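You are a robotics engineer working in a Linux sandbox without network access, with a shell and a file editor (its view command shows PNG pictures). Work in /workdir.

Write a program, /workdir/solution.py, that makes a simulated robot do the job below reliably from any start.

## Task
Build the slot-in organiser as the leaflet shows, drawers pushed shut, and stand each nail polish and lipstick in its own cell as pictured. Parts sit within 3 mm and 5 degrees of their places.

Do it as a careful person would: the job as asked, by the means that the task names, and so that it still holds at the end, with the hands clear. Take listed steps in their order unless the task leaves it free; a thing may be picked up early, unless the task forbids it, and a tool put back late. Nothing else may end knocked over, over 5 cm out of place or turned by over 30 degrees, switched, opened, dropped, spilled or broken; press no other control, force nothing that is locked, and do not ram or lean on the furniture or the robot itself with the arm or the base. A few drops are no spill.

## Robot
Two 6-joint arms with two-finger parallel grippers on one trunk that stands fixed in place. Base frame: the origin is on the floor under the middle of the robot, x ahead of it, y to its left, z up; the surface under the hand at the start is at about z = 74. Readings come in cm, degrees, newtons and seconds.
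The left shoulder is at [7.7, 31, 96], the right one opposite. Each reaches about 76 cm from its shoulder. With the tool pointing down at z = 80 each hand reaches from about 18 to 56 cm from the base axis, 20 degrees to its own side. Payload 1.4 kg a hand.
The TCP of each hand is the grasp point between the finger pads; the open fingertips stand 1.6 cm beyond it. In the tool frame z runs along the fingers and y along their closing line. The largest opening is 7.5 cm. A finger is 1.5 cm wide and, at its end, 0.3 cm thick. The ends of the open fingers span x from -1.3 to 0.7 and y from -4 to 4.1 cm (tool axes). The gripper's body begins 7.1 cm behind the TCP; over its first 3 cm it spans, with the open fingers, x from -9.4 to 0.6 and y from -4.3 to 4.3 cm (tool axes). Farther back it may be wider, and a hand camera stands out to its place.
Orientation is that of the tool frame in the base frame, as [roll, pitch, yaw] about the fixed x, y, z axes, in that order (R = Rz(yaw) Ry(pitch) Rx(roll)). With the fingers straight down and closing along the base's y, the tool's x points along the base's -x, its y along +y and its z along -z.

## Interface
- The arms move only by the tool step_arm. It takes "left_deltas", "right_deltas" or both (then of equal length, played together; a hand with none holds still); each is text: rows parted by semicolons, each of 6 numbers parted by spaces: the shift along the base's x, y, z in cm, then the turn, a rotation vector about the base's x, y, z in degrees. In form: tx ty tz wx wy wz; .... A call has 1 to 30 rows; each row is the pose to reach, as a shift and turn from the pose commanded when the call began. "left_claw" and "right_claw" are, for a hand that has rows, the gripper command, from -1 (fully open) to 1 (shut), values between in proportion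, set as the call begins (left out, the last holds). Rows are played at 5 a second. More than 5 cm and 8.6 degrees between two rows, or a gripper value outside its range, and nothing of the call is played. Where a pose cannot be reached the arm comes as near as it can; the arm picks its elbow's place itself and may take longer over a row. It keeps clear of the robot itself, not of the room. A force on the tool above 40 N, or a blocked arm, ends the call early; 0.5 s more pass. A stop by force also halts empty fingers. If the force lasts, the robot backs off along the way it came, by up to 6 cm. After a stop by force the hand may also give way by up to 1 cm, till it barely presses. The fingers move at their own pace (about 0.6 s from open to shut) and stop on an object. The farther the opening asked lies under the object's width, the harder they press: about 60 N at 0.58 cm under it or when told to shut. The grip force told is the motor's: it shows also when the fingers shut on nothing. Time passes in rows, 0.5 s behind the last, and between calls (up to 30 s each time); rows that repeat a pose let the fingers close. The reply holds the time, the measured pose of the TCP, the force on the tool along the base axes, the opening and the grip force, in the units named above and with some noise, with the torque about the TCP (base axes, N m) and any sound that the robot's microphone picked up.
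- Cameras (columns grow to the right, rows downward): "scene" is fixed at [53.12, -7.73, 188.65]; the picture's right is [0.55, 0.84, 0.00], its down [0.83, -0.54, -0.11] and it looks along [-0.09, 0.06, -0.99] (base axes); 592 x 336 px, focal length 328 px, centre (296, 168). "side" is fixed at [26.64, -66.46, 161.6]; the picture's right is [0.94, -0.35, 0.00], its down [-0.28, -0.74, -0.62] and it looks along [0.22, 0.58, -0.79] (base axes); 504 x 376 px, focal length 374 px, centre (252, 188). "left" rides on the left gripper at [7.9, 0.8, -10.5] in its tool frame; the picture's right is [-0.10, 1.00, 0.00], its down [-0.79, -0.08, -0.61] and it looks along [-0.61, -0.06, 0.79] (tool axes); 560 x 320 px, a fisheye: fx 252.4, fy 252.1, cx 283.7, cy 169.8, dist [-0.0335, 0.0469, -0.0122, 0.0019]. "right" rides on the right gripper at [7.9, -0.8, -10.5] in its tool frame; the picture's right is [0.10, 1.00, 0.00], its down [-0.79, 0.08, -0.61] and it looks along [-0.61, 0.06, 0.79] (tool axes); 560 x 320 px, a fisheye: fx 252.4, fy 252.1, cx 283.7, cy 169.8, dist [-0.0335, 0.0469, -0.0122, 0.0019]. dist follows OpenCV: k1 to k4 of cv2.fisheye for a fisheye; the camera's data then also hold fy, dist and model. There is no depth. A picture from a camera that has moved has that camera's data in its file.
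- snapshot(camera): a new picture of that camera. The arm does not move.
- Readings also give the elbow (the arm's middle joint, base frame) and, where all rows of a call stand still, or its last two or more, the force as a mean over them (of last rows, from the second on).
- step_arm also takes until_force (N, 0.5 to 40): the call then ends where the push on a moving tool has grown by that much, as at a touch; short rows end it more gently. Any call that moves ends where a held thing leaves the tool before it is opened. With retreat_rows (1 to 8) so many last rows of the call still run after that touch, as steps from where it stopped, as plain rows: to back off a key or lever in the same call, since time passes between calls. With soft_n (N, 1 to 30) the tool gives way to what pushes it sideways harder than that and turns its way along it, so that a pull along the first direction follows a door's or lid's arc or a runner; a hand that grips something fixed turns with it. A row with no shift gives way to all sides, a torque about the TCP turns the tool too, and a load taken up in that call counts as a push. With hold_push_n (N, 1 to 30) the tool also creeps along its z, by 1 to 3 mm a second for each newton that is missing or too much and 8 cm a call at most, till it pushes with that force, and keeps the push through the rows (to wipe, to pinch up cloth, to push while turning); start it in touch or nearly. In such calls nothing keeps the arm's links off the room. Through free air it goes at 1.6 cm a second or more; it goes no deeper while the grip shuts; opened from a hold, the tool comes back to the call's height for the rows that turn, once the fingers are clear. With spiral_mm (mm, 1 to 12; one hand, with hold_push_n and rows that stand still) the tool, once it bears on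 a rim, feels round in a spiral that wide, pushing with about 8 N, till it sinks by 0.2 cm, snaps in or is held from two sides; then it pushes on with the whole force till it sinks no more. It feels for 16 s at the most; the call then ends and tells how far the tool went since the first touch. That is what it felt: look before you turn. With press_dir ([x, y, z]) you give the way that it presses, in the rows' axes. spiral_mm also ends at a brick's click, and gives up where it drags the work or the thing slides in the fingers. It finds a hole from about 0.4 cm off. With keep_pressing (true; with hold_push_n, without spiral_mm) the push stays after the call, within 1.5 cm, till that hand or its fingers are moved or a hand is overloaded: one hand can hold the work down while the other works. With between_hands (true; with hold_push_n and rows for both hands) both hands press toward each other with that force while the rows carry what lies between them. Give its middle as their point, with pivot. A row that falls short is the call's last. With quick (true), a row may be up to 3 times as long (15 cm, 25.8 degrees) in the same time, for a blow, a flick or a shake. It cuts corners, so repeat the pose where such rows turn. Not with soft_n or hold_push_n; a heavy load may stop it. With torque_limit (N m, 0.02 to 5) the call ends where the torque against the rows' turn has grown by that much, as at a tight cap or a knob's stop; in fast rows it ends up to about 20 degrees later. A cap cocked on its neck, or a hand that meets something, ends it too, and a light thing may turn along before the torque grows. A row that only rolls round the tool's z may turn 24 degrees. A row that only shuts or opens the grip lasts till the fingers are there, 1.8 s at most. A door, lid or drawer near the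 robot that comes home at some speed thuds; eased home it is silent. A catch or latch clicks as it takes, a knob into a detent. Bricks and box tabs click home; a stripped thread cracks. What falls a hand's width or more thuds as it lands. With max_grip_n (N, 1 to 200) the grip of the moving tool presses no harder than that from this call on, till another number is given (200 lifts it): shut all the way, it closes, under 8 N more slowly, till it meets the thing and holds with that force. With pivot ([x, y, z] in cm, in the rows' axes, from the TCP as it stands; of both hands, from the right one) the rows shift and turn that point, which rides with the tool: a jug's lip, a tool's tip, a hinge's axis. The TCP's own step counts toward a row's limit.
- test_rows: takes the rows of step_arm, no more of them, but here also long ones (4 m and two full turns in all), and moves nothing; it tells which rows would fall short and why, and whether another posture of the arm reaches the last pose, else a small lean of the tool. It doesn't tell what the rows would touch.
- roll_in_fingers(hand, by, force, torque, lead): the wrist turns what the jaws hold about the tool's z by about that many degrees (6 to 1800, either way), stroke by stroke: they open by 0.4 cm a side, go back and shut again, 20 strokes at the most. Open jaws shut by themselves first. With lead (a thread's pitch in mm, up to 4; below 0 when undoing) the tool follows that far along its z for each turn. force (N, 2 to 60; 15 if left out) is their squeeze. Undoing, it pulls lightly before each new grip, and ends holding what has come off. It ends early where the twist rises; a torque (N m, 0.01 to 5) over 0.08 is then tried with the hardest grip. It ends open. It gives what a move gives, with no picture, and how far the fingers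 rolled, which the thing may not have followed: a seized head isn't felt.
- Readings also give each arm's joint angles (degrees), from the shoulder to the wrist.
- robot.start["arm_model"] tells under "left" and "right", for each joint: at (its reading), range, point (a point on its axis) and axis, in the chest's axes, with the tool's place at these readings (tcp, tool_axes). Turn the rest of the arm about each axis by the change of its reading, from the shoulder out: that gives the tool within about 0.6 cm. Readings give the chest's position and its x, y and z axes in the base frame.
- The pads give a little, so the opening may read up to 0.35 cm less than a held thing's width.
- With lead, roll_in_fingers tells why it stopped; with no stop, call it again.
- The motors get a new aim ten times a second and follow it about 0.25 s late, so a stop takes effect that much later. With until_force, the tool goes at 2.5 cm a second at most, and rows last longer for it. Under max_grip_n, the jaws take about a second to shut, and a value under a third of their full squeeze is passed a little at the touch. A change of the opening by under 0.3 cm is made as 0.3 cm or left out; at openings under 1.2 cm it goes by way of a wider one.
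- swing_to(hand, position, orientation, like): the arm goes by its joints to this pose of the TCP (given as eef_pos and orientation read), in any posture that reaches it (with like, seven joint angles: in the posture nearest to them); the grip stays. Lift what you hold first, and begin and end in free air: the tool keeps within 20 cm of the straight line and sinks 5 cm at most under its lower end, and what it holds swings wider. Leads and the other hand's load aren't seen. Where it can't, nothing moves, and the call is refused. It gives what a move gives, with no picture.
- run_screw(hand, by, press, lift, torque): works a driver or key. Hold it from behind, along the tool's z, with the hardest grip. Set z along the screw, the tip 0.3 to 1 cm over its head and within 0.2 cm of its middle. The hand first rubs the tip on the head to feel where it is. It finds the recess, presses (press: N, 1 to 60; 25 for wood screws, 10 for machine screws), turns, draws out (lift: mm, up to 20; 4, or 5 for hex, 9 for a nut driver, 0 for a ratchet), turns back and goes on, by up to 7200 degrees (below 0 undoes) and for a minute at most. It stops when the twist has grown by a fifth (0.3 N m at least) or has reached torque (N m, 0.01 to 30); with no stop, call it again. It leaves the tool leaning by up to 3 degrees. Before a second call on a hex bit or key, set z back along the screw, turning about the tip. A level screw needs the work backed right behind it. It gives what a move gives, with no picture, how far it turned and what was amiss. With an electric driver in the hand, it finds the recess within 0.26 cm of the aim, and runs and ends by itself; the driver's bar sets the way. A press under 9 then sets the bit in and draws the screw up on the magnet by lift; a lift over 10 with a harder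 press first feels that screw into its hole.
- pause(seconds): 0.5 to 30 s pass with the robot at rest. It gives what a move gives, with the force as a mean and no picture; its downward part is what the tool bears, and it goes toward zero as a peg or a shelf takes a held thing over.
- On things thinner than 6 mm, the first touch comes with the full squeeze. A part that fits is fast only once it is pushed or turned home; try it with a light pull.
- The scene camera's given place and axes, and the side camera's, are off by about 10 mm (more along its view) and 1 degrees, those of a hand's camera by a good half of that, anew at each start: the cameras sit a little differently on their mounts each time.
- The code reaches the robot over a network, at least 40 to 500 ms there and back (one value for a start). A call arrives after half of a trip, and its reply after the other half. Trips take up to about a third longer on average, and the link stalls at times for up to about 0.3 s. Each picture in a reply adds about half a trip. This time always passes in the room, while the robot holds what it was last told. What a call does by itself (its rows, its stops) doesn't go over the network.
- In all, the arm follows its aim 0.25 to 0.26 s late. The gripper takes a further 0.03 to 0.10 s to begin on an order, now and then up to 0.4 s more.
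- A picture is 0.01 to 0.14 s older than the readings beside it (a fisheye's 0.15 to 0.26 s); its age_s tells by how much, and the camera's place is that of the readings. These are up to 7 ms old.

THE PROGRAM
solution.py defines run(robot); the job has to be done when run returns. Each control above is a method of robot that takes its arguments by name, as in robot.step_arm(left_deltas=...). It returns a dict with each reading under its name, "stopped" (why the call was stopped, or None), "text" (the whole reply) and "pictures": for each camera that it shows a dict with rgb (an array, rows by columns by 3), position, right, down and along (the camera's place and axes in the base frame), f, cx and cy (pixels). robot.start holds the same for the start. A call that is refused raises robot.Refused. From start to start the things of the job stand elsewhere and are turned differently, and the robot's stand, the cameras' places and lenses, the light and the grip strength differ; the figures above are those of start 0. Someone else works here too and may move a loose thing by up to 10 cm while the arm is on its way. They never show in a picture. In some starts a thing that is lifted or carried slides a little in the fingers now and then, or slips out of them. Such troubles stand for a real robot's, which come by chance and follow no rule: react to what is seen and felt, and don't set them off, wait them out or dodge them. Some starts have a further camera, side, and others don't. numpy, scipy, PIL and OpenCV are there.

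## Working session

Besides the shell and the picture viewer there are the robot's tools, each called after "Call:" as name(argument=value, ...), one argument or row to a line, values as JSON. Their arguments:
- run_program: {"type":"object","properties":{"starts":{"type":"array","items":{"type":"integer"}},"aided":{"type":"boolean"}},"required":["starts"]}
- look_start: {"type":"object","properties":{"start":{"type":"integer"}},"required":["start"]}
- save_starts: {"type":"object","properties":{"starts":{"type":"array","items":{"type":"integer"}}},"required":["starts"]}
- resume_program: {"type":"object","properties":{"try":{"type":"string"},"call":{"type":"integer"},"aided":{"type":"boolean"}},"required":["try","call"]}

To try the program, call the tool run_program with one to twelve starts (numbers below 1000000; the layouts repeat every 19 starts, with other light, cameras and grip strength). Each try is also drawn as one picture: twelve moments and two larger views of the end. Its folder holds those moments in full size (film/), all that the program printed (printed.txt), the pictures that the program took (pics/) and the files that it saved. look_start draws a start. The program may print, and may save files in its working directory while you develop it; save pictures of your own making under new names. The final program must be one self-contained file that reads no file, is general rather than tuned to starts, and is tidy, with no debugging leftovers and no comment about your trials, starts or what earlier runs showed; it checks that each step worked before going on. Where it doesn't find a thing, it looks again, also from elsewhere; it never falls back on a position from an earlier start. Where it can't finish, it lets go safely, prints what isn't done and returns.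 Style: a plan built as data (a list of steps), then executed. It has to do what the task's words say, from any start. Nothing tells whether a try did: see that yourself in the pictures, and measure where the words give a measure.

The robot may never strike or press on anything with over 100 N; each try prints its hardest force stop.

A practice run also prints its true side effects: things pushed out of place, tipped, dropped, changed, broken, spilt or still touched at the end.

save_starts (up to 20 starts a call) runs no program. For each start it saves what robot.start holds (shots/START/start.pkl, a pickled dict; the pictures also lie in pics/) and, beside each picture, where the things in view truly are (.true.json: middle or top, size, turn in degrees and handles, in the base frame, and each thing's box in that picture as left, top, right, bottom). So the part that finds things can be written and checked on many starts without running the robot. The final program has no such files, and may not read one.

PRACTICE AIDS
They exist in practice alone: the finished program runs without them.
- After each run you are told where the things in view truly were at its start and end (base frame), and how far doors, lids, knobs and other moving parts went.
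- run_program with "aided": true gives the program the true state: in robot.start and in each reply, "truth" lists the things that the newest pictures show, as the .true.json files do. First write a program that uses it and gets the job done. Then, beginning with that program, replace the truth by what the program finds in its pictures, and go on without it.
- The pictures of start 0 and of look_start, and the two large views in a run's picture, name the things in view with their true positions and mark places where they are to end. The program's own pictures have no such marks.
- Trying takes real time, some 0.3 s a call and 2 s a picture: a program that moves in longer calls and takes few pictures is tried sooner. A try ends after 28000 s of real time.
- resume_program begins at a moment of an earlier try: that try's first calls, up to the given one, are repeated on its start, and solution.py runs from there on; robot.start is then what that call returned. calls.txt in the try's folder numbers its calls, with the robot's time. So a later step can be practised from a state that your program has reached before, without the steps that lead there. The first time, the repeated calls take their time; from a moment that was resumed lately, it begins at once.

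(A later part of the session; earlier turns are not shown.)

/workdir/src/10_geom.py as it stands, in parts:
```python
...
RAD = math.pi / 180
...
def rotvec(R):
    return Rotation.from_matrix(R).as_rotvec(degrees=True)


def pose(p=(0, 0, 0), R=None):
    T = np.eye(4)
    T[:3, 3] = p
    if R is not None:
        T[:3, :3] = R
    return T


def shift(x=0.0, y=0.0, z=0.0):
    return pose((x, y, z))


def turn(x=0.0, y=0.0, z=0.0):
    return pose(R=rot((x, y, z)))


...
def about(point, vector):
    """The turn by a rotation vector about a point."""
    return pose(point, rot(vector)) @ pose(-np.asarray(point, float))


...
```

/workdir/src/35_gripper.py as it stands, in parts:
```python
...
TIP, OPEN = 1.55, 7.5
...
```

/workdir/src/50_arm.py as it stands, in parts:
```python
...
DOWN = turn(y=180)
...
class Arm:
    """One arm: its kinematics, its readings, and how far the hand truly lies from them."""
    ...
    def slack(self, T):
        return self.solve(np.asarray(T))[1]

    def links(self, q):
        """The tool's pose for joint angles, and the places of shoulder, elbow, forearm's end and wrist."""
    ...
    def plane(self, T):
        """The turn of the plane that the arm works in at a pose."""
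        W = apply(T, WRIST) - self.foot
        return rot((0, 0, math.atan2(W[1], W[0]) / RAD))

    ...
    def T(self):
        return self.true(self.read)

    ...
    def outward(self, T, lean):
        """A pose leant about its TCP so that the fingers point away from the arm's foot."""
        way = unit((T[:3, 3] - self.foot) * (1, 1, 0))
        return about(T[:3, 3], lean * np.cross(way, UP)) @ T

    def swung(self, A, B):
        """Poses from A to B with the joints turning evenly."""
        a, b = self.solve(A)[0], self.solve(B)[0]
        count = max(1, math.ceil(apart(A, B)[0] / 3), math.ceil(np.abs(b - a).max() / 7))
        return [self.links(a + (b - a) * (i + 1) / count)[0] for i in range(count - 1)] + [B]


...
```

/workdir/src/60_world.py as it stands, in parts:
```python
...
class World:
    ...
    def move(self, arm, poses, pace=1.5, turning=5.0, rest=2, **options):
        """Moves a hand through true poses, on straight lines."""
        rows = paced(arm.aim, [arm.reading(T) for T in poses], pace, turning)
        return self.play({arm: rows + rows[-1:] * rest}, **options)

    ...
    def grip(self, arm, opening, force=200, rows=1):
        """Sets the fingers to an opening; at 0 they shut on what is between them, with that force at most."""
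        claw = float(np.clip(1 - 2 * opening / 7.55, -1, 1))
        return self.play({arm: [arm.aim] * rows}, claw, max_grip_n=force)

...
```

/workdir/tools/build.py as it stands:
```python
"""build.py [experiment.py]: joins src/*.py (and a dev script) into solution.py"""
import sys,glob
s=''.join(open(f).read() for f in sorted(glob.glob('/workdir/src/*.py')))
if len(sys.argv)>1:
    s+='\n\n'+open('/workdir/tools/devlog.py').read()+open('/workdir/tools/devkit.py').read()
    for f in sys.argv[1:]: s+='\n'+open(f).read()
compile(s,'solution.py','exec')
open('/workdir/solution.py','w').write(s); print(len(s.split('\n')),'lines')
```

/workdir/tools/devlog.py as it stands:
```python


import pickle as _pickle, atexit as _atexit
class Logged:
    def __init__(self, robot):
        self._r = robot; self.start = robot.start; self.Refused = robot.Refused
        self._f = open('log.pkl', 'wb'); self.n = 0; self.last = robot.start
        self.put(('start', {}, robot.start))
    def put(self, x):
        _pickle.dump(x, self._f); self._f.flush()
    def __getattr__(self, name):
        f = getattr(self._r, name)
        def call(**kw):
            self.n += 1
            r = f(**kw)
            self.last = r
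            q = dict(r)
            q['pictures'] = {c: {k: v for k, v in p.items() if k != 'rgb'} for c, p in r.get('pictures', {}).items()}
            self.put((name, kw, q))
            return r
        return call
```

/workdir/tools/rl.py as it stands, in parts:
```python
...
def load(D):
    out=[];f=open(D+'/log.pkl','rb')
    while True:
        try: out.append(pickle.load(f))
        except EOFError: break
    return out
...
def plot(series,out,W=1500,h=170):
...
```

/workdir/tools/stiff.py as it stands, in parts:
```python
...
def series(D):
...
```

View /workdir/v/a.png

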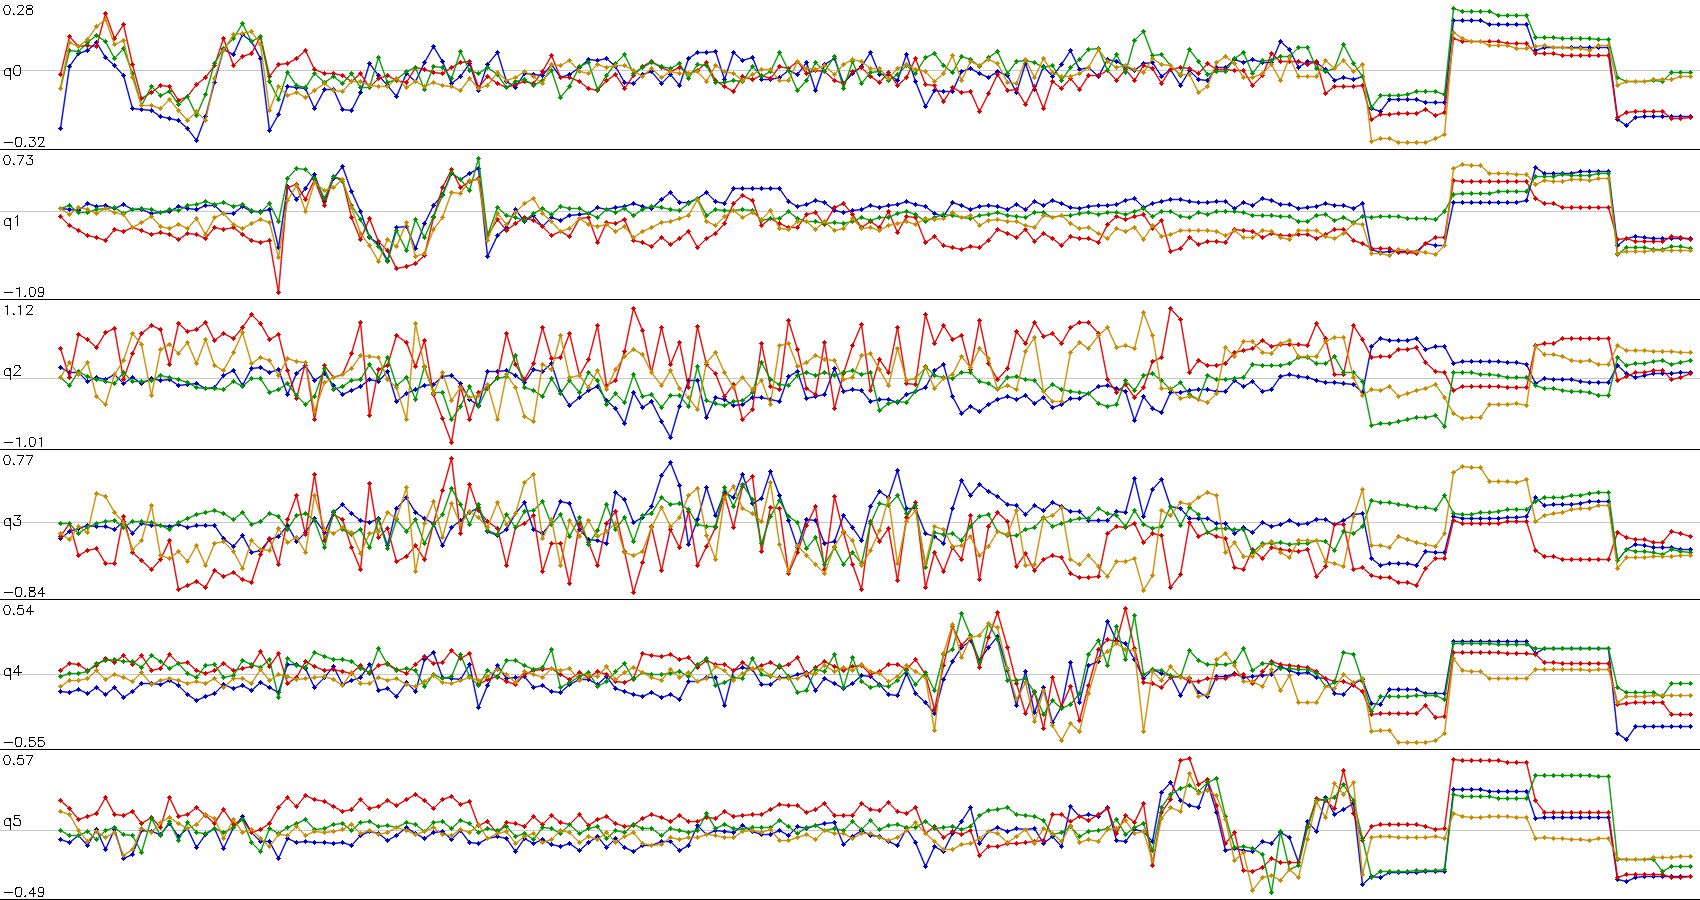

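```bash
cd /workdir && cat > /tmp/a.py <<'E'
import sys; sys.path.insert(0,'/workdir/tools')
from stiff import *
np.set_printoptions(precision=2,suppress=True,linewidth=200)
ser=[]
SS={D:series(D) for D in ['runs/008_start0','runs/008_start7']}
ys=[]
for D,S in SS.items():
    L=load(D)
    for h in ('left','right'):
        a=Arm(h,L[0][2]); s=[x for x in S if x[1]==h][1:]
        ys.append(np.array([np.r_[a.plane(x[6]).T@(a.links(x[2]+x[3])[0][:3,3]-x[6][:3,3]),a.plane(x[6]).T@rotvec(a.links(x[2]+x[3])[0][:3,:3]@x[6][:3,:3].T)] for x in s]))
        ja=np.array([L[x[0]][2][h+'_joint angles'] for x in s]); q=np.array([x[2] for x in s])
        print(D,h,(ja[:,[0,1,3,4,5,6]]-q).mean(0),(ja[:,[0,1,3,4,5,6]]-q).std(0))
plot([(n,[y[:,j] for y in ys]) for j,n in enumerate('rad tan z rx ry rz'.split())],'v/a.png',1700,150)
print(L[50][2]['text'])
E
python3 /tmp/a.py
```

```text
runs/008_start0 left [ 0.   -0.    0.01  0.    0.   -0.  ] [0.04 0.05 0.07 0.06 0.05 0.04]
runs/008_start0 right [ 0.   -0.01  0.01 -0.01  0.01  0.  ] [0.03 0.06 0.12 0.08 0.05 0.04]
runs/008_start7 left [ 0.    0.   -0.01  0.01 -0.    0.01] [0.03 0.05 0.07 0.06 0.05 0.04]
runs/008_start7 right [ 0.01  0.01 -0.02  0.01 -0.    0.  ] [0.03 0.07 0.13 0.08 0.05 0.04]
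time_s: 103.5
left_eef_pos: [47.66, 21.13, 97.27]
left_orientation: [-173.1, 18.2, -168.9]
left_wrist_force: [1.2, -1.2, 0.2]
left_mean force: [0.92, -0.17, 0.02]
left_moment: [0.04, -0.01, -0.02]
left_grip_width: 7.51
left_gripper_force: 0.0
left_joint angles: [10.0, 25.3, 0.0, 75.2, 60.1, 90.0, 20.0]
left_elbow: [19.1, 27.69, 119.9]
right_eef_pos: [57.28, -19.97, 94.95]
right_orientation: [-163.1, 18.6, -133.3]
right_wrist_force: [1.1, 0.6, 0.8]
right_mean force: [0.76, 0.18, -0.19]
right_moment: [-0.01, 0.01, -0.01]
right_grip_width: 7.51
right_gripper_force: 0.0
right_joint angles: [15.1, 45.4, 0.0, 50.1, 60.1, 95.0, -30.0]
right_elbow: [26.11, -24.6, 114.51]
left joints allow a turn about the tool's z of: [140.0, -100.0]
right joints allow a turn about the tool's z of: [150.0, -90.0]
chest position: [-0.0, -0.0, 96.0]
chest axes: [[1.0, 0.0, 0.0], [0.0, 1.0, 0.0], [0.0, 0.0, 1.0]]
```

View /workdir/v/a.png

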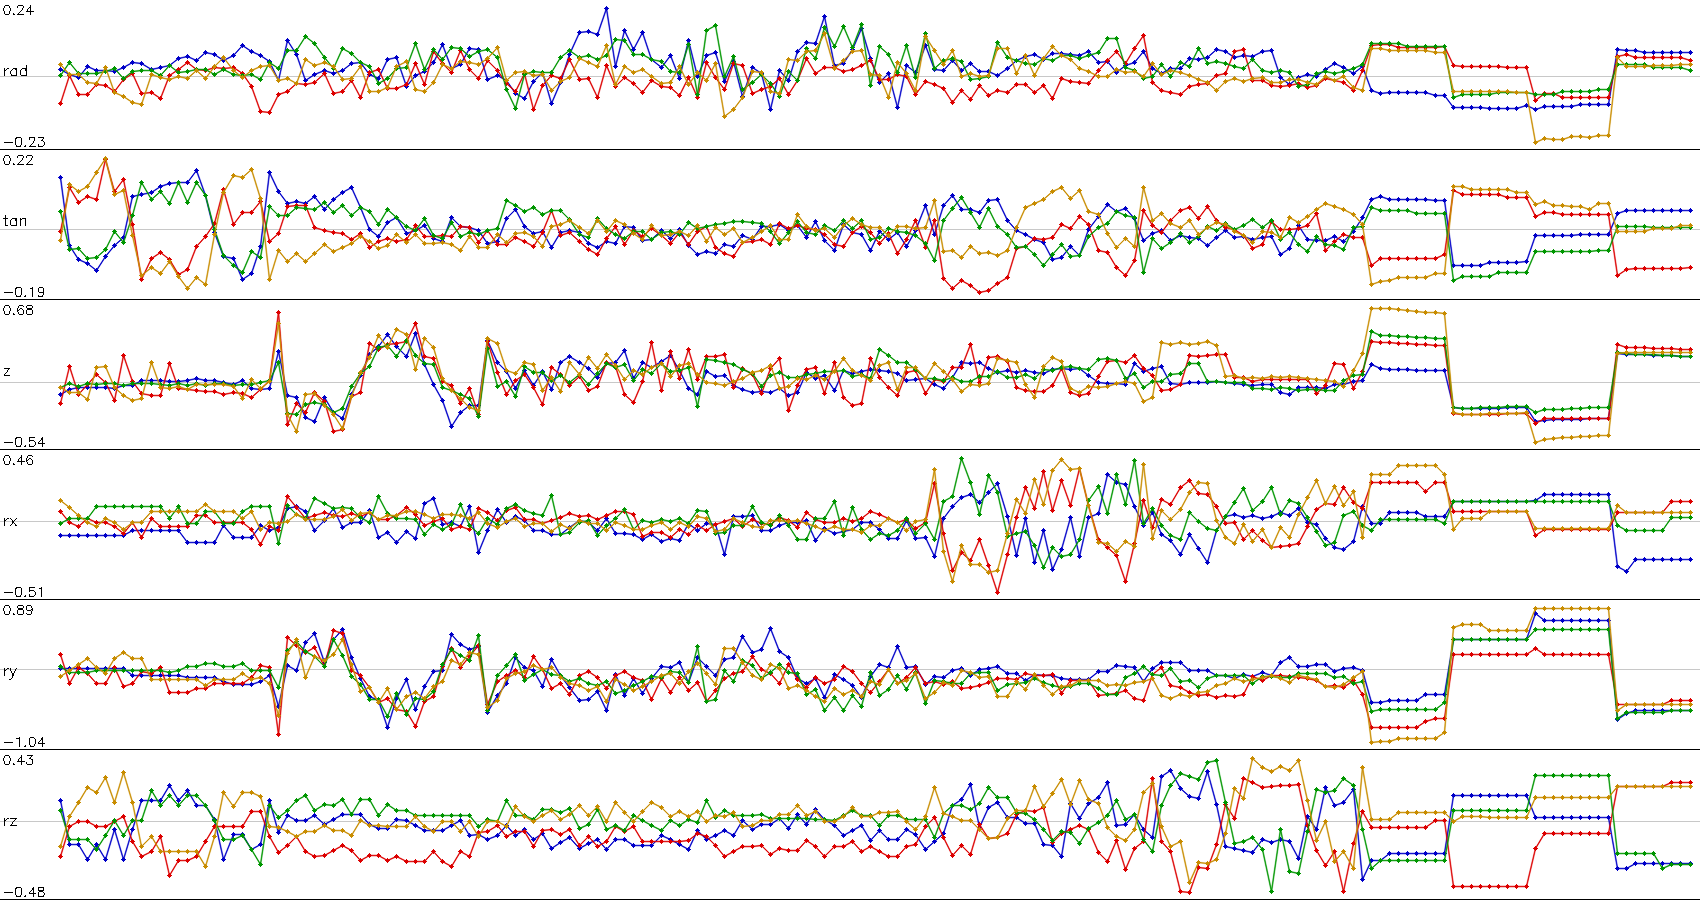

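```bash
cd /workdir && cat > /tmp/a.py <<'E'
import sys; sys.path.insert(0,'/workdir/tools')
from stiff import *
for Ds in (['runs/008_start0','runs/008_start7'],['runs/007_start0','runs/007_start7','runs/007_start12'],['runs/006_start0']):
    S=sum([series(D) for D in Ds],[])
    dq=np.array([s[3] for s in S]); tau=np.array([s[4] for s in S])
    for j in range(6):
        C=np.cov(dq[:,j]*RAD,tau[:,j]); print(j,'k %.1f .. %.1f'%(-C[0,1]/C[0,0],-C[1,1]/C[0,1]),'range',dq[:,j].min().round(1),dq[:,j].max().round(1))
    print()
E
python3 /tmp/a.py
```

```text
0 k 17.6 .. 1078.6 range -0.3 0.3
1 k 3.9 .. 770.4 range -1.1 0.7
2 k -4.0 .. -598.6 range -1.0 1.1
3 k 9.1 .. 233.9 range -0.8 0.8
4 k -0.4 .. -2364.1 range -0.6 0.5
5 k 1.9 .. 73.7 range -0.5 0.6

0 k 51.3 .. 570.2 range -0.3 0.2
1 k 39.3 .. 85.0 range -1.9 1.1
2 k 24.6 .. 175.6 range -1.5 0.6
3 k 5.4 .. 250.9 range -2.1 1.8
4 k 4.4 .. 143.6 range -0.6 0.6
5 k 6.0 .. 48.0 range -0.7 0.8

0 k 34.8 .. 687.2 range -0.2 0.2
1 k -9.9 .. -563.6 range -0.8 0.4
2 k 31.0 .. 421.7 range -0.5 1.1
3 k -13.4 .. -1376.4 range -0.7 0.2
4 k -1.1 .. -4136.0 range -0.2 0.2
5 k 3.4 .. 347.6 range -0.4 0.4
```

```bash
cd /workdir && cat > exp/e2.py <<'E'
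def run(robot):
    robot=Logged(robot); w=World(robot); L,R=w.arms
    a=R; w.grip(a,0,200,3)
    for p,yaw in (((45,-62,74),0),((50,-58,74),-80)):
        G=pose(p)@turn(z=yaw)@DOWN@shift(z=-TIP)
        w.move(a,[shift(z=16)@a.T] if a.T[2,3]<85 else [a.T],2)
        w.move(a,a.swung(a.T,shift(z=14)@G),3,7,3)
        w.move(a,[shift(z=2)@G],2)
        for z in (1,.5,0,-.5,-1,-1.5,-2,-3,-4):
            w.move(a,[shift(z=z)@G],.3,rest=3)
        H=shift(z=-4)@G
        for D in (shift(x=.8),shift(x=-.8),shift(y=.8),shift(y=-.8),about(p,(4,0,0)),about(p,(-4,0,0)),about(p,(0,4,0)),about(p,(0,-4,0)),np.eye(4)):
            w.move(a,[D@H],.3,2,rest=3)
        for z in (-3,-2,-1,0,1,2):
            w.move(a,[shift(z=z)@G],.3,rest=3)
E
python3 tools/build.py exp/e2.py
```

```text
1103 lines
```

Call:
run_program(
  starts=[0],
)

```text
start 0: the program ran to its end; ended at 101 s after 55 calls; force stops 1, the hardest at 41 N; side effects: none; picture: runs/009_start0/film.png
truly, at the start (base frame, cm): organiser base middle [51.7, -5.2, 75.0], turned 14.0 degrees; back panel middle [63.7, 26.5, 77.5], turned -90.0 degrees; side panel middle [59.3, 32.8, 77.5], turned -90.0 degrees; side panel middle [59.3, 20.2, 77.5], turned -90.0 degrees; small drawer middle [47.7, -30.5, 76.7], turned -90.0 degrees; small drawer middle [47.7, -42.5, 76.7], turned -90.0 degrees; top deck middle [60.5, -36.5, 76.2], turned -90.0 degrees; long divider middle [54.9, 26.5, 76.0], turned -90.0 degrees; short divider middle [50.7, 32.5, 76.0], turned -90.0 degrees; short divider middle [50.7, 20.5, 76.0], turned -90.0 degrees; short divider middle [46.5, 26.5, 76.0], turned -90.0 degrees; teal nail polish middle [33.6, -36.9, 78.0], turned 130.0 degrees; yellow nail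 polish middle [41.2, -21.6, 78.0], turned -24.0 degrees; blue nail polish middle [33.9, -42.9, 78.0], turned -93.0 degrees; green nail polish middle [39.7, -37.6, 78.5], turned -81.0 degrees; red lipstick middle [55.0, 12.0, 77.7], turned 39.0 degrees
truly, at the end (base frame, cm): organiser base middle [51.7, -5.2, 75.0], turned 14.0 degrees; back panel middle [63.7, 26.5, 77.5], turned -90.0 degrees; side panel middle [59.3, 32.8, 77.5], turned -90.0 degrees; side panel middle [59.3, 20.2, 77.5], turned -90.0 degrees; small drawer middle [47.7, -30.5, 76.7], turned -90.0 degrees; small drawer middle [47.7, -42.5, 76.7], turned -90.0 degrees; top deck middle [60.5, -36.5, 76.2], turned -90.0 degrees; long divider middle [54.9, 26.5, 76.0], turned -90.0 degrees; short divider middle [50.7, 32.5, 76.0], turned -90.0 degrees; short divider middle [50.7, 20.5, 76.0], turned -90.0 degrees; short divider middle [46.5, 26.5, 76.0], turned -90.0 degrees; teal nail polish middle [33.6, -36.9, 78.0], turned 130.0 degrees; yellow nail polish middle [41.2, -21.6, 78.0], turned -24.0 degrees; blue nail polish middle [33.9, -42.9, 78.0], turned -93.0 degrees; green nail polish middle [39.7, -37.6, 78.5], turned -81.0 degrees; red lipstick middle [55.0, 12.0, 77.7], turned 39.0 degrees
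hat pose from this posture; short by 0.4 cm and 0.0 degrees) stops so far: 1, the hardest at 41 N
  c48 t92 r n20 at [ 48.93 -57.35  75.45] lag [-1.24  0.65  3.89] [-0.3  2.8  0.1] F [-4.  1. 23.] w 0.00/1  right hand out of reach, approached as far as the arm can: row 7 (row 7: the arm can't take that pose from this posture; short by 0.4 cm and 0.0 degrees) stops so far: 1, the hardest at 41 N
  c49 t94 r n19 at [ 48.6  -57.11  75.1 ] lag [-1.4   0.89  3.55] [ 0.4 -0.3  0.1] F [-5.  1. 21.] w 0.00/0  right hand out of reach, approached as far as the arm can: row 4 (row 4: the arm can't take that pose from this posture; short by 0.4 cm and 0.0 degrees) stops so far: 1, the hardest at 41 N
  c50 t95 r n16 at [ 48.79 -57.28  75.35] lag [-1.21  0.72  2.8 ] [ 0.2 -1.2 -0. ] F [-5.  1. 24.] w 0.00/1  right hand out of reach, approached as far as the arm can: row 4 (row 4: the arm can't take that pose from this posture; short by 0.4 cm and 0.0 degrees) stops so far: 1, the hardest at 41 N
  c51 t96 r n13 at [ 48.8  -57.28  75.33] lag [-1.2   0.72  1.78] [ 0.3 -1.2 -0. ] F [-5.  1. 24.] w 0.00/1  right hand out of reach, approached as far as the arm can: row 3 (row 3: the arm can't take that pose from this posture; short by 0.5 cm and 0.0 degrees) stops so far: 1, the hardest at 41 N
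  c52 t97 r n11 at [ 48.83 -57.3   75.3 ] lag [-1.17  0.7   0.75] [ 0.2 -1.2 -0. ] F [-4. -0. 24.] w 0.00/1  right hand out of reach, approached as far as the arm can: row 3 (row 3: the arm can't take that pose from this posture; short by 0.6 cm and 0.0 degrees) stops so far: 1, the hardest at 41 N
  c53 t98 r n10 at [ 48.67 -57.19  75.15] lag [-1.33  0.81 -0.4 ] [ 0.4 -0.7 -0.1] F [-4.  1. 24.] w 0.00/1  right hand out of reach, approached as far as the arm can: row 3 (row 3: the arm can't take that pose from this posture; short by 0.6 cm and 0.0 degrees) stops so far: 1, the hardest at 41 N
  c54 t100 r n12 at [ 48.8  -57.26  75.35] lag [-1.2   0.74 -1.2 ] [ 0.2 -1.1 -0.1] F [-5.  1. 24.] w 0.00/1  right hand out of reach, approached as far as the arm can: row 3 (row 3: the arm can't take that pose from this posture; short by 0.5 cm and 0.0 degrees) stops so far: 1, the hardest at 41 N
  c55 t101 r n14 at [ 48.8  -57.25  75.37] lag [-1.2   0.75 -2.18] [ 0.2 -1.1 -0.1] F [-5.  1. 23.] w 0.00/1  right hand out of reach, approached as far as the arm can: row 3 (row 3: the arm can't take that pose from this posture; short by 0.4 cm and 0.0 degrees) stops so far: 1, the hardest at 41 N
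```

```bash
cd /workdir && cut -c1-330 runs/009_start0/printed.txt | head -50
```

```text
  c1 t2 r n3 at [ 29.9  -14.82  99.26] lag [0.01 0.   0.  ] [0. 0. 0.] F [-0.  0. -0.] w 0.00/44 
  c2 t3 r n3 at [ 29.9  -14.82  99.26] lag [0. 0. 0.] [0. 0. 0.] F [-0. -1.  1.] w 0.00/44 
  c3 t6 r n24 at [ 47.15 -45.74  93.13] lag [ 2.15 16.26  3.58] [-1.  -1.3 -0.1] F [ 4. -1.  1.] w 0.00/44  right hand out of reach, approached as far as the arm can: row 15 (row 15: joint 4 at its end (1 is at the shoulder); short by 2.9 cm and 0.0 degrees)
  c4 t10 r n16 at [ 44.33 -60.23  78.58] lag [-0.67  1.77  1.03] [ 1.1  1.7 -0.1] F [-1.  1. -0.] w 0.00/44  right hand out of reach, approached as far as the arm can: row 13 (row 13: the arm can't take that pose from this posture; short by 1.2 cm and 0.0 degrees)
  c5 t12 r n15 at [ 44.68 -61.46  76.12] lag [-0.32  0.54 -0.43] [0.4 0.1 0.2] F [ 1. -0. -1.] w 0.00/44  right hand out of reach, approached as far as the arm can: row 10 (row 10: the arm can't take that pose from this posture; short by 0.5 cm and 0.0 degrees)
  c6 t13 r n6 at [ 44.68 -61.5   76.11] lag [-0.32  0.5   0.06] [0.3 0.  0.2] F [-0.  2. -1.] w 0.00/44  right hand out of reach, approached as far as the arm can: row 3 (row 3: the arm can't take that pose from this posture; short by 0.4 cm and 0.0 degrees)
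  c7 t14 r n6 at [ 44.69 -61.53  76.11] lag [-0.31  0.47  0.56] [0.2 0.  0.2] F [-0.  2.  0.] w 0.00/44  right hand out of reach, approached as far as the arm can: row 3 (row 3: the arm can't take that pose from this posture; short by 0.5 cm and 0.0 degrees)
  c8 t16 r n9 at [ 44.68 -61.58  76.04] lag [-0.32  0.42  0.99] [0.2 0.  0.1] F [-0.  2.  2.] w 0.00/44  right hand out of reach, approached as far as the arm can: row 5 (row 5: the arm can't take that pose from this posture; short by 0.4 cm and 0.0 degrees)
  c9 t19 r n11 at [ 44.67 -61.6   75.96] lag [-0.33  0.4   1.41] [0.2 0.  0. ] F [-0.  2.  4.] w 0.00/44  right hand out of reach, approached as far as the arm can: row 11 (row 11: the arm can't take that pose from this posture; short by 0.3 cm and 0.0 degrees)
  c10 t20 r n12 at [ 44.66 -61.62  75.84] lag [-0.34  0.38  1.79] [0.2 0.  0. ] F [-1.  2.  8.] w 0.00/44  right hand out of reach, approached as far as the arm can: row 6 (row 6: the arm can't take that pose from this posture; short by 0.4 cm and 0.0 degrees)
  c11 t23 r n13 at [ 44.7  -61.67  75.75] lag [-0.3   0.33  2.2 ] [-0.2  0.1 -0.1] F [-2.  3. 13.] w 0.00/44  right hand out of reach, approached as far as the arm can: row 9 (row 9: the arm can't take that pose from this posture; short by 0.3 cm and 0.0 degrees)
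  c12 t25 r n16 at [ 44.65 -61.67  75.65] lag [-0.35  0.33  3.1 ] [-0.2  0.2 -0.1] F [-3.  5. 19.] w 0.00/44  right hand out of reach, approached as far as the arm can: row 8 (row 8: the arm can't take that pose from this posture; short by 0.4 cm and 0.0 degrees)
  c13 t28 r n19 at [ 44.75 -61.75  75.51] lag [-0.25  0.25  3.96] [-0.5  0.1 -0.3] F [-4.  4. 24.] w 0.00/44  right hand out of reach, approached as far as the arm can: row 10 (row 10: the arm can't take that pose from this posture; short by 0.4 cm and 0.0 degrees)
  c14 t29 r n19 at [ 43.97 -61.17  74.5 ] lag [-1.83  0.83  2.95] [ 0.9  2.1 -0.3] F [-3.  6. 22.] w 0.00/44  right hand out of reach, approached as far as the arm can: row 4 (row 4: the arm can't take that pose from this posture; short by 0.4 cm and 0.0 degrees)
  c15 t33 r n16 at [ 44.53 -61.72  75.13] lag [0.33 0.28 3.58] [-0.1  0.4 -0.3] F [-4.  8. 34.] w 0.00/44 
  c16 t35 r n9 at [ 44.65 -61.64  75.14] lag [-0.35 -0.44  3.59] [-0.5  0.5 -0.3] F [-5.  5. 34.] w 0.00/44 
  c17 t36 r n11 at [ 44.64 -61.65  75.11] lag [-0.36  1.15  3.56] [-0.5  0.6 -0.3] F [-5.  6. 33.] w 0.00/44  right hand out of reach, approached as far as the arm can: row 2 (row 2: the arm is stretched; short by 0.3 cm and 0.0 degrees)
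  c18 t38 r n17 at [ 44.57 -61.63  74.75] lag [-0.43  0.2   3.19] [-4.3  0.8 -0.3] F [-6.  7. 35.] w 0.00/44  right hand out of reach, approached as far as the arm can: row 4 (row 4: the arm is stretched; short by 0.4 cm and 1.0 degrees)
  c19 t39 r n16 at [ 44.17 -61.13  75.84] lag [-0.83  1.04  4.28] [ 3.9  2.  -0.7] F [-0.  2.  8.] w 0.00/0 stopped in row 4 (right hand): the force on the tool passed its limit at 41 N (the readings are from after the stop); the commanded pose is now the measured one stops so far: 1, the hardest at 41 N stopped in row 4 (right 
  c20 t40 r n20 at [ 44.57 -61.47  75.95] lag [-0.26  0.53  4.39] [-0.9 -3.1 -0.6] F [1. 0. 6.] w 0.00/0  right hand out of reach, approached as far as the arm can: row 5 (row 5: the arm can't take that pose from this posture; short by 0.4 cm and 0.0 degrees) stops so far: 1, the hardest at 41 N
  c21 t45 r n20 at [ 44.25 -61.38  75.64] lag [-0.92  0.62  4.08] [ 0.8  2.9 -0.6] F [-3.  4. 17.] w 0.00/0  stops so far: 1, the hardest at 41 N
  c22 t46 r n5 at [ 44.62 -61.67  75.67] lag [-0.38  0.33  4.12] [ 0.4 -0.2 -0.5] F [-3.  4. 16.] w 0.00/0  right hand out of reach, approached as far as the arm can: row 5 (row 5: the arm can't take that pose from this posture; short by 0.3 cm and 1.0 degrees) stops so far: 1, the hardest at 41 N
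  c23 t49 r n16 at [ 44.77 -61.64  75.6 ] lag [-0.23  0.36  3.05] [-0.2  0.  -0.2] F [-3.  3. 19.] w 0.00/0  right hand out of reach, approached as far as the arm can: row 8 (row 8: the arm can't take that pose from this posture; short by 0.3 cm and 0.0 degrees) stops so far: 1, the hardest at 41 N
  c24 t50 r n12 at [ 44.62 -61.73  75.5 ] lag [-0.38  0.27  1.95] [-0.2  0.2 -0.3] F [-3.  4. 23.] w 0.00/0  right hand out of reach, approached as far as the arm can: row 5 (row 5: the arm can't take that pose from this posture; short by 0.4 cm and 0.0 degrees) stops so far: 1, the hardest at 41 N
  c25 t52 r n9 at [ 44.58 -61.69  75.46] lag [-0.42  0.31  0.91] [-0.2  0.4 -0.3] F [-3.  4. 25.] w 0.00/0  right hand out of reach, approached as far as the arm can: row 4 (row 4: the arm can't take that pose from this posture; short by 0.4 cm and 0.0 degrees) stops so far: 1, the hardest at 41 N
  c26 t52 r n5 at [ 44.58 -61.69  75.46] lag [-0.42  0.31 -0.09] [-0.1  0.4 -0.1] F [-3.  4. 25.] w 0.00/0  right hand out of reach, approached as far as the arm can: row 2 (row 2: the arm can't take that pose from this posture; short by 0.5 cm and 0.0 degrees) stops so far: 1, the hardest at 41 N
  c27 t55 r n10 at [ 44.51 -61.64  75.55] lag [-0.49  0.36 -1.  ] [ 0.   0.5 -0.1] F [-3.  3. 21.] w 0.00/0  stops so far: 1, the hardest at 41 N
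  c28 t57 r n9 at [ 44.53 -61.63  75.6 ] lag [-0.47  0.37 -1.95] [ 0.   0.5 -0.1] F [-2.  4. 19.] w 0.00/0  stops so far: 1, the hardest at 41 N
  c29 t59 r n12 at [ 45.04 -62.31  77.95] lag [  0.51  -0.68 -13.65] [-1.2 -2.1  1. ] F [-0.  0.  1.] w 0.00/0  right hand out of reach, approached as far as the arm can: row 7 (row 7: the arm can't take that pose from this posture; short by 1.7 cm and 0.0 degrees) stops so far: 1, the hardest at 41 N
  c30 t63 r n18 at [ 47.74 -57.08  86.76] lag [-2.26  0.92 -2.79] [-3.7 -3.3  9. ] F [ 0. -0. -1.] w 0.00/0  right hand out of reach, approached as far as the arm can: row 13 (row 13: joint 4 at its end (1 is at the shoulder); short by 2.3 cm and 5.0 degrees) stops so far: 1, the hardest at 41 N
  c31 t64 r n9 at [ 48.78 -57.65  84.45] lag [-1.22  0.35  6.9 ] [-3.9 -3.9  6.2] F [ 0. -0. -0.] w 0.00/0  right hand out of reach, approached as far as the arm can: row 3 (row 3: joint 4 at its end (1 is at the shoulder); short by 0.9 cm and 1.0 degrees) stops so far: 1, the hardest at 41 N
  c32 t66 r n32 at [ 47.79 -56.87  81.52] lag [-2.21  1.13  4.97] [-0.8 -0.3  4.3] F [-1. -1. -0.] w 0.00/0  right hand out of reach, approached as far as the arm can: row 11 (row 11: joint 4 at its end (1 is at the shoulder); short by 0.3 cm and 0.0 degrees) stops so far: 1, the hardest at 41 N
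  c33 t68 r n26 at [ 47.76 -56.74  80.54] lag [-2.24  1.26  4.49] [-0.   0.2  3.5] F [ 1. -0. -1.] w 0.00/0  right hand out of reach, approached as far as the arm can: row 6 (row 6: joint 4 at its end (1 is at the shoulder); short by 0.4 cm and 0.0 degrees) stops so far: 1, the hardest at 41 N
  c34 t70 r n24 at [ 47.49 -56.48  79.26] lag [-2.51  1.52  3.71] [0.8 1.4 3.1] F [-1.  0. -1.] w 0.00/0  right hand out of reach, approached as far as the arm can: row 4 (row 4: the arm can't take that pose from this posture; short by 0.4 cm and 0.0 degrees) stops so far: 1, the hardest at 41 N
  c35 t71 r n23 at [ 47.96 -56.74  78.72] lag [-2.04  1.26  3.67] [0.2 0.5 2.4] F [ 0.  1. -0.] w 0.00/0  right hand out of reach, approached as far as the arm can: row 6 (row 6: joint 4 at its end (1 is at the shoulder); short by 0.4 cm and 0.0 degrees) stops so far: 1, the hardest at 41 N
  c36 t73 r n22 at [ 48.34 -56.96  78.37] lag [-1.66  1.04  3.82] [-0.1 -0.3  2. ] F [-0.  0. -1.] w 0.00/0  right hand out of reach, approached as far as the arm can: row 5 (row 5: the arm can't take that pose from this posture; short by 0.4 cm and 0.0 degrees) stops so far: 1, the hardest at 41 N
  c37 t75 r n21 at [ 48.54 -56.98  77.62] lag [-1.46  1.02  3.57] [-0.2 -0.4  1.4] F [0. 1. 1.] w 0.00/0  right hand out of reach, approached as far as the arm can: row 6 (row 6: the arm can't take that pose from this posture; short by 0.4 cm and 0.0 degrees) stops so far: 1, the hardest at 41 N
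  c38 t76 r n20 at [ 48.59 -57.07  76.72] lag [-1.41  0.93  3.17] [-0.2 -0.3  1.1] F [0. 0. 0.] w 0.00/0  right hand out of reach, approached as far as the arm can: row 5 (row 5: the arm can't take that pose from this posture; short by 0.4 cm and 0.0 degrees) stops so far: 1, the hardest at 41 N
  c39 t78 r n20 at [ 48.73 -57.11  76.34] lag [-1.27  0.89  3.79] [-0.4 -0.6  1. ] F [ 0. -0. -0.] w 0.00/0  right hand out of reach, approached as far as the arm can: row 4 (row 4: the arm can't take that pose from this posture; short by 0.4 cm and 0.0 degrees) stops so far: 1, the hardest at 41 N
  c40 t79 r n22 at [ 48.75 -57.13  75.87] lag [-1.25  0.87  4.32] [-0.3 -0.6  0.6] F [-1.  0.  4.] w 0.00/0  right hand out of reach, approached as far as the arm can: row 5 (row 5: the arm can't take that pose from this posture; short by 0.4 cm and 0.0 degrees) stops so far: 1, the hardest at 41 N
  c41 t81 r n22 at [ 48.77 -57.13  75.83] lag [-2.03  0.87  4.28] [-0.3 -0.6  0.5] F [-1.  0.  4.] w 0.00/0  right hand out of reach, approached as far as the arm can: row 5 (row 5: the arm can't take that pose from this posture; short by 0.4 cm and 0.0 degrees) stops so far: 1, the hardest at 41 N
  c42 t83 r n20 at [ 49.34 -57.58  76.4 ] lag [0.14 0.42 4.85] [-1.5 -2.1  0.5] F [-2.  1.  9.] w 0.00/0  right hand out of reach, approached as far as the arm can: row 6 (row 6: the arm can't take that pose from this posture; short by 0.4 cm and 0.0 degrees) stops so far: 1, the hardest at 41 N
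  c43 t84 r n22 at [ 48.91 -57.24  75.68] lag [-1.09 -0.04  4.13] [-0.5 -0.9  0.4] F [ 0. -0.  9.] w 0.00/1  right hand out of reach, approached as far as the arm can: row 5 (row 5: the arm can't take that pose from this posture; short by 0.4 cm and 0.0 degrees) stops so far: 1, the hardest at 41 N
  c44 t86 r n21 at [ 48.91 -57.28  75.63] lag [-1.09  1.52  4.08] [-0.4 -1.   0.3] F [-2.  0. 12.] w 0.00/1  right hand out of reach, approached as far as the arm can: row 4 (row 4: the arm can't take that pose from this posture; short by 0.3 cm and 0.0 degrees) stops so far: 1, the hardest at 41 N
  c45 t87 r n20 at [ 48.87 -57.25  75.65] lag [-1.13  0.58  4.09] [-4.3 -1.   0.3] F [-1. -0. 12.] w 0.00/1  right hand out of reach, approached as far as the arm can: row 3 (row 3: the arm can't take that pose from this posture; short by 0.4 cm and 0.0 degrees) stops so far: 1, the hardest at 41 N
  c46 t89 r n20 at [ 49.08 -57.46  75.81] lag [-0.92  0.71  4.25] [ 3.1 -1.5  0.3] F [-4.  2. 16.] w 0.00/1  right hand out of reach, approached as far as the arm can: row 7 (row 7: the arm can't take that pose from this posture; short by 0.4 cm and 0.0 degrees) stops so far: 1, the hardest at 41 N
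  c47 t90 r n20 at [ 48.82 -57.24  75.48] lag [-1.01  0.76  3.92] [-0.5 -4.8  0.2] F [-2. -0. 18.] w 0.00/0  right hand out of reach, approached as far as the arm can: row 3 (row 3: the arm can't take that pose from this posture; short by 0.4 cm and 0.0 degrees) stops so far: 1, the hardest at 41 N
  c48 t92 r n20 at [ 48.93 -57.35  75.45] lag [-1.24  0.65  3.89] [-0.3  2.8  0.1] F [-4.  1. 23.] w 0.00/1  right hand out of reach, approached as far as the arm can: row 7 (row 7: the arm can't take that pose from this posture; short by 0.4 cm and 0.0 degrees) stops so far: 1, the hardest at 41 N
  c49 t94 r n19 at [ 48.6  -57.11  75.1 ] lag [-1.4   0.89  3.55] [ 0.4 -0.3  0.1] F [-5.  1. 21.] w 0.00/0  right hand out of reach, approached as far as the arm can: row 4 (row 4: the arm can't take that pose from this posture; short by 0.4 cm and 0.0 degrees) stops so far: 1, the hardest at 41 N
  c50 t95 r n16 at [ 48.79 -57.28  75.35] lag [-1.21  0.72  2.8 ] [ 0.2 -1.2 -0. ] F [-5.  1. 24.] w 0.00/1  right hand out of reach, approached as far as the arm can: row 4 (row 4: the arm can't take that pose from this posture; short by 0.4 cm and 0.0 degrees) stops so far: 1, the hardest at 41 N
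```

```bash
cd /workdir && cat > exp/e2.py <<'E'
def run(robot):
    robot=Logged(robot); w=World(robot); L,R=w.arms
    for a,p,yaw,lean in ((R,(36,-13,74),30,0),(L,(40,5,74),-90,-20),(L,(36,46,74),20,0)):
        w.grip(a,0,200,3)
        G=pose(p)@turn(z=yaw)@turn(y=lean)@DOWN@shift(z=-TIP)
        print('slack',a.slack(G),a.slack(shift(z=12)@G),a.slack(shift(z=-3)@G))
        w.move(a,a.swung(a.T,a.outward(shift(z=14)@G,20)),3,7,3)
        w.move(a,[shift(z=2)@G],2)
        for z in (1,.5,0,-.5,-1,-1.5,-2,-3):
            if not w.move(a,[shift(z=z)@G],.3,rest=3): return
        H=shift(z=-3)@G
        for D in (shift(x=.8),shift(x=-.8),shift(y=.8),shift(y=-.8),about(p,(4,0,0)),about(p,(-4,0,0)),about(p,(0,4,0)),about(p,(0,-4,0)),np.eye(4)):
            if not w.move(a,[D@H],.3,2,rest=3): return
        for z in (-2,-1,0,1,2):
            w.move(a,[shift(z=z)@G],.3,rest=3)
        w.move(a,[a.outward(shift(z=14)@G,20)],3,7,3)
        if a is R: w.move(a,a.swung(a.T,pose((30,-35,98))@DOWN),3,7,3)
E
python3 tools/build.py exp/e2.py; python3 - <<'E'
import sys; sys.path.insert(0,'/workdir/tools')
from core import *
d=pickle.load(open('shots/0/start.pkl','rb')); L,R=Arm('left',d),Arm('right',d)
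for a,p,yaw,lean in ((R,(36,-13,74),30,0),(L,(40,5,74),-90,-20),(L,(36,46,74),20,0)):
    G=pose(p)@turn(z=yaw)@turn(y=lean)@DOWN@shift(z=-TIP)
    print(a.slack(G),a.slack(a.outward(shift(z=14)@G,20)),a.slack(shift(z=-3)@G))
E
```

```text
1105 lines
10.325075900585112 10.223558122359306 11.309808909264827
12.340690252693525 12.253581633450988 12.730211358173849
10.48065493275681 10.268912378916829 11.478628200083085
```

Call:
run_program(
  starts=[0],
)

```text
start 0: the program ran to its end; ended at 173 s after 79 calls; force stops 0; side effects: none; picture: runs/010_start0/film.png
truly, at the start (base frame, cm): organiser base middle [51.7, -5.2, 75.0], turned 14.0 degrees; back panel middle [63.7, 26.5, 77.5], turned -90.0 degrees; side panel middle [59.3, 32.8, 77.5], turned -90.0 degrees; side panel middle [59.3, 20.2, 77.5], turned -90.0 degrees; small drawer middle [47.7, -30.5, 76.7], turned -90.0 degrees; small drawer middle [47.7, -42.5, 76.7], turned -90.0 degrees; top deck middle [60.5, -36.5, 76.2], turned -90.0 degrees; long divider middle [54.9, 26.5, 76.0], turned -90.0 degrees; short divider middle [50.7, 32.5, 76.0], turned -90.0 degrees; short divider middle [50.7, 20.5, 76.0], turned -90.0 degrees; short divider middle [46.5, 26.5, 76.0], turned -90.0 degrees; teal nail polish middle [33.6, -36.9, 78.0], turned 130.0 degrees; yellow nail polish middle [41.2, -21.6, 78.0], turned -24.0 degrees; blue nail polish middle [33.9, -42.9, 78.0], turned -93.0 degrees; green nail polish middle [39.7, -37.6, 78.5], turned -81.0 degrees; red lipstick middle [55.0, 12.0, 77.7], turned 39.0 degrees
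truly, at the end (base frame, cm): organiser base middle [51.7, -5.2, 75.0], turned 14.0 degrees; back panel middle [63.7, 26.5, 77.5], turned -90.0 degrees; side panel middle [59.3, 32.8, 77.5], turned -90.0 degrees; side panel middle [59.3, 20.2, 77.5], turned -90.0 degrees; small drawer middle [47.7, -30.5, 76.7], turned -90.0 degrees; small drawer middle [47.7, -42.5, 76.7], turned -90.0 degrees; top deck middle [60.5, -36.5, 76.2], turned -90.0 degrees; long divider middle [54.9, 26.5, 76.0], turned -90.0 degrees; short divider middle [50.7, 32.5, 76.0], turned -90.0 degrees; short divider middle [50.7, 20.5, 76.0], turned -90.0 degrees; short divider middle [46.5, 26.5, 76.0], turned -90.0 degrees; teal nail polish middle [33.6, -36.9, 78.0], turned 130.0 degrees; yellow nail polish middle [41.2, -21.6, 78.0], turned -24.0 degrees; blue nail polish middle [33.9, -42.9, 78.0], turned -93.0 degrees; green nail polish middle [39.7, -37.6, 78.5], turned -81.0 degrees; red lipstick middle [55.0, 12.0, 77.7], turned 39.0 degrees
l n10 at [36.09 45.95 77.66] lag [ 0.09 -0.05  0.11] [ 0.1 -0.1 -0.1] F [ 0. -0.  1.] w 0.00/46 
  c57 t127 l n9 at [36.15 46.05 76.91] lag [0.15 0.05 0.36] [ 0.2 -0.2 -0.1] F [ 0. -0. -0.] w 0.00/46 
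  c58 t129 l n5 at [36.11 45.99 76.33] lag [ 0.11 -0.01  0.28] [ 0.1 -0.1 -0.1] F [ 0. -0. -1.] w 0.00/46 
  c59 t130 l n5 at [36.08 46.01 75.83] lag [0.08 0.01 0.28] [ 0.1 -0.1 -0.1] F [1. 0. 0.] w 0.00/46 
  c60 t132 l n5 at [36.11 46.05 75.57] lag [0.11 0.05 0.52] [ 0.2 -0.2 -0.1] F [ 0. -0.  3.] w 0.00/46 
  c61 t133 l n5 at [36.12 46.05 75.53] lag [0.12 0.05 0.98] [ 0.2 -0.2 -0.1] F [-1. -0.  6.] w 0.00/46 
  c62 t135 l n5 at [36.14 46.03 75.5 ] lag [0.14 0.03 1.45] [ 0.1 -0.1 -0.1] F [-2.  0.  8.] w 0.00/46 
  c63 t136 l n5 at [36.12 46.07 75.46] lag [0.12 0.07 1.91] [ 0.1  0.  -0.1] F [-1. -1. 11.] w 0.00/46 
  c64 t139 l n9 at [36.12 46.06 75.38] lag [0.12 0.06 2.83] [-0.1  0.4 -0.1] F [-2. -2. 16.] w 0.00/46 
  c65 t141 l n6 at [36.24 45.96 75.4 ] lag [-0.56 -0.04  2.85] [-0.7  1.6 -0.3] F [-2. -1. 15.] w 0.00/46 
  c66 t143 l n11 at [36.06 46.12 75.39] lag [0.86 0.12 2.84] [ 0.3 -0.5  0. ] F [ 0. -1. 18.] w 0.00/46 
  c67 t146 l n9 at [36.1  46.22 75.4 ] lag [ 0.1  -0.58  2.85] [-0.9  0.5  0. ] F [-2. -3. 16.] w 0.00/46 
  c68 t148 l n11 at [36.2  45.85 75.4 ] lag [0.2  0.65 2.85] [ 0.7  0.4 -0.2] F [-0.  0. 17.] w 0.00/46 
  c69 t151 l n9 at [36.12 45.99 75.39] lag [ 0.12 -0.11  2.84] [-0.5  0.4 -0.2] F [ 0. -1. 17.] w 0.00/46 
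  c70 t153 l n9 at [36.14 46.14 75.4 ] lag [0.14 0.24 2.85] [0.4 0.5 0.3] F [-0. -0. 13.] w 0.00/46 
  c71 t155 l n6 at [36.23 46.04 75.42] lag [0.33 0.04 2.87] [-0.5 -0.2 -0. ] F [-0. -1. 14.] w 0.00/46 
  c72 t157 l n9 at [36.08 46.1  75.42] lag [-0.02  0.1   2.87] [0.3 1.  0.1] F [ 0. -1. 18.] w 0.00/46 
  c73 t159 l n5 at [36.12 46.03 75.4 ] lag [0.12 0.03 2.85] [-0.2 -0.2 -0. ] F [-2. -2. 17.] w 0.00/46 
  c74 t161 l n9 at [36.14 46.04 75.48] lag [0.14 0.04 1.93] [-0.2 -0.2 -0. ] F [-1. -0. 10.] w 0.00/46 
  c75 t164 l n9 at [36.16 46.03 75.53] lag [0.16 0.03 0.98] [-0.2 -0.2 -0. ] F [0. 0. 6.] w 0.00/46 
  c76 t166 l n9 at [36.02 46.   75.62] lag [0.02 0.   0.07] [-0.2 -0.2 -0. ] F [1. 1. 0.] w 0.00/46 
  c77 t168 l n9 at [35.9  45.94 76.26] lag [-0.1  -0.06 -0.29] [-0.3 -0.  -0.1] F [-0.  1. -1.] w 0.00/46 
  c78 t171 l n9 at [35.86 45.86 77.25] lag [-0.14 -0.14 -0.3 ] [-0.4  0.2 -0.1] F [ 0. -0. -0.] w 0.00/46 
  c79 t173 l n9 at [35.94 46.05 89.38] lag [-0.06  0.05 -0.17] [-0.3  0.3 -0.1] F [-0. -0.  0.] w 0.00/46
```

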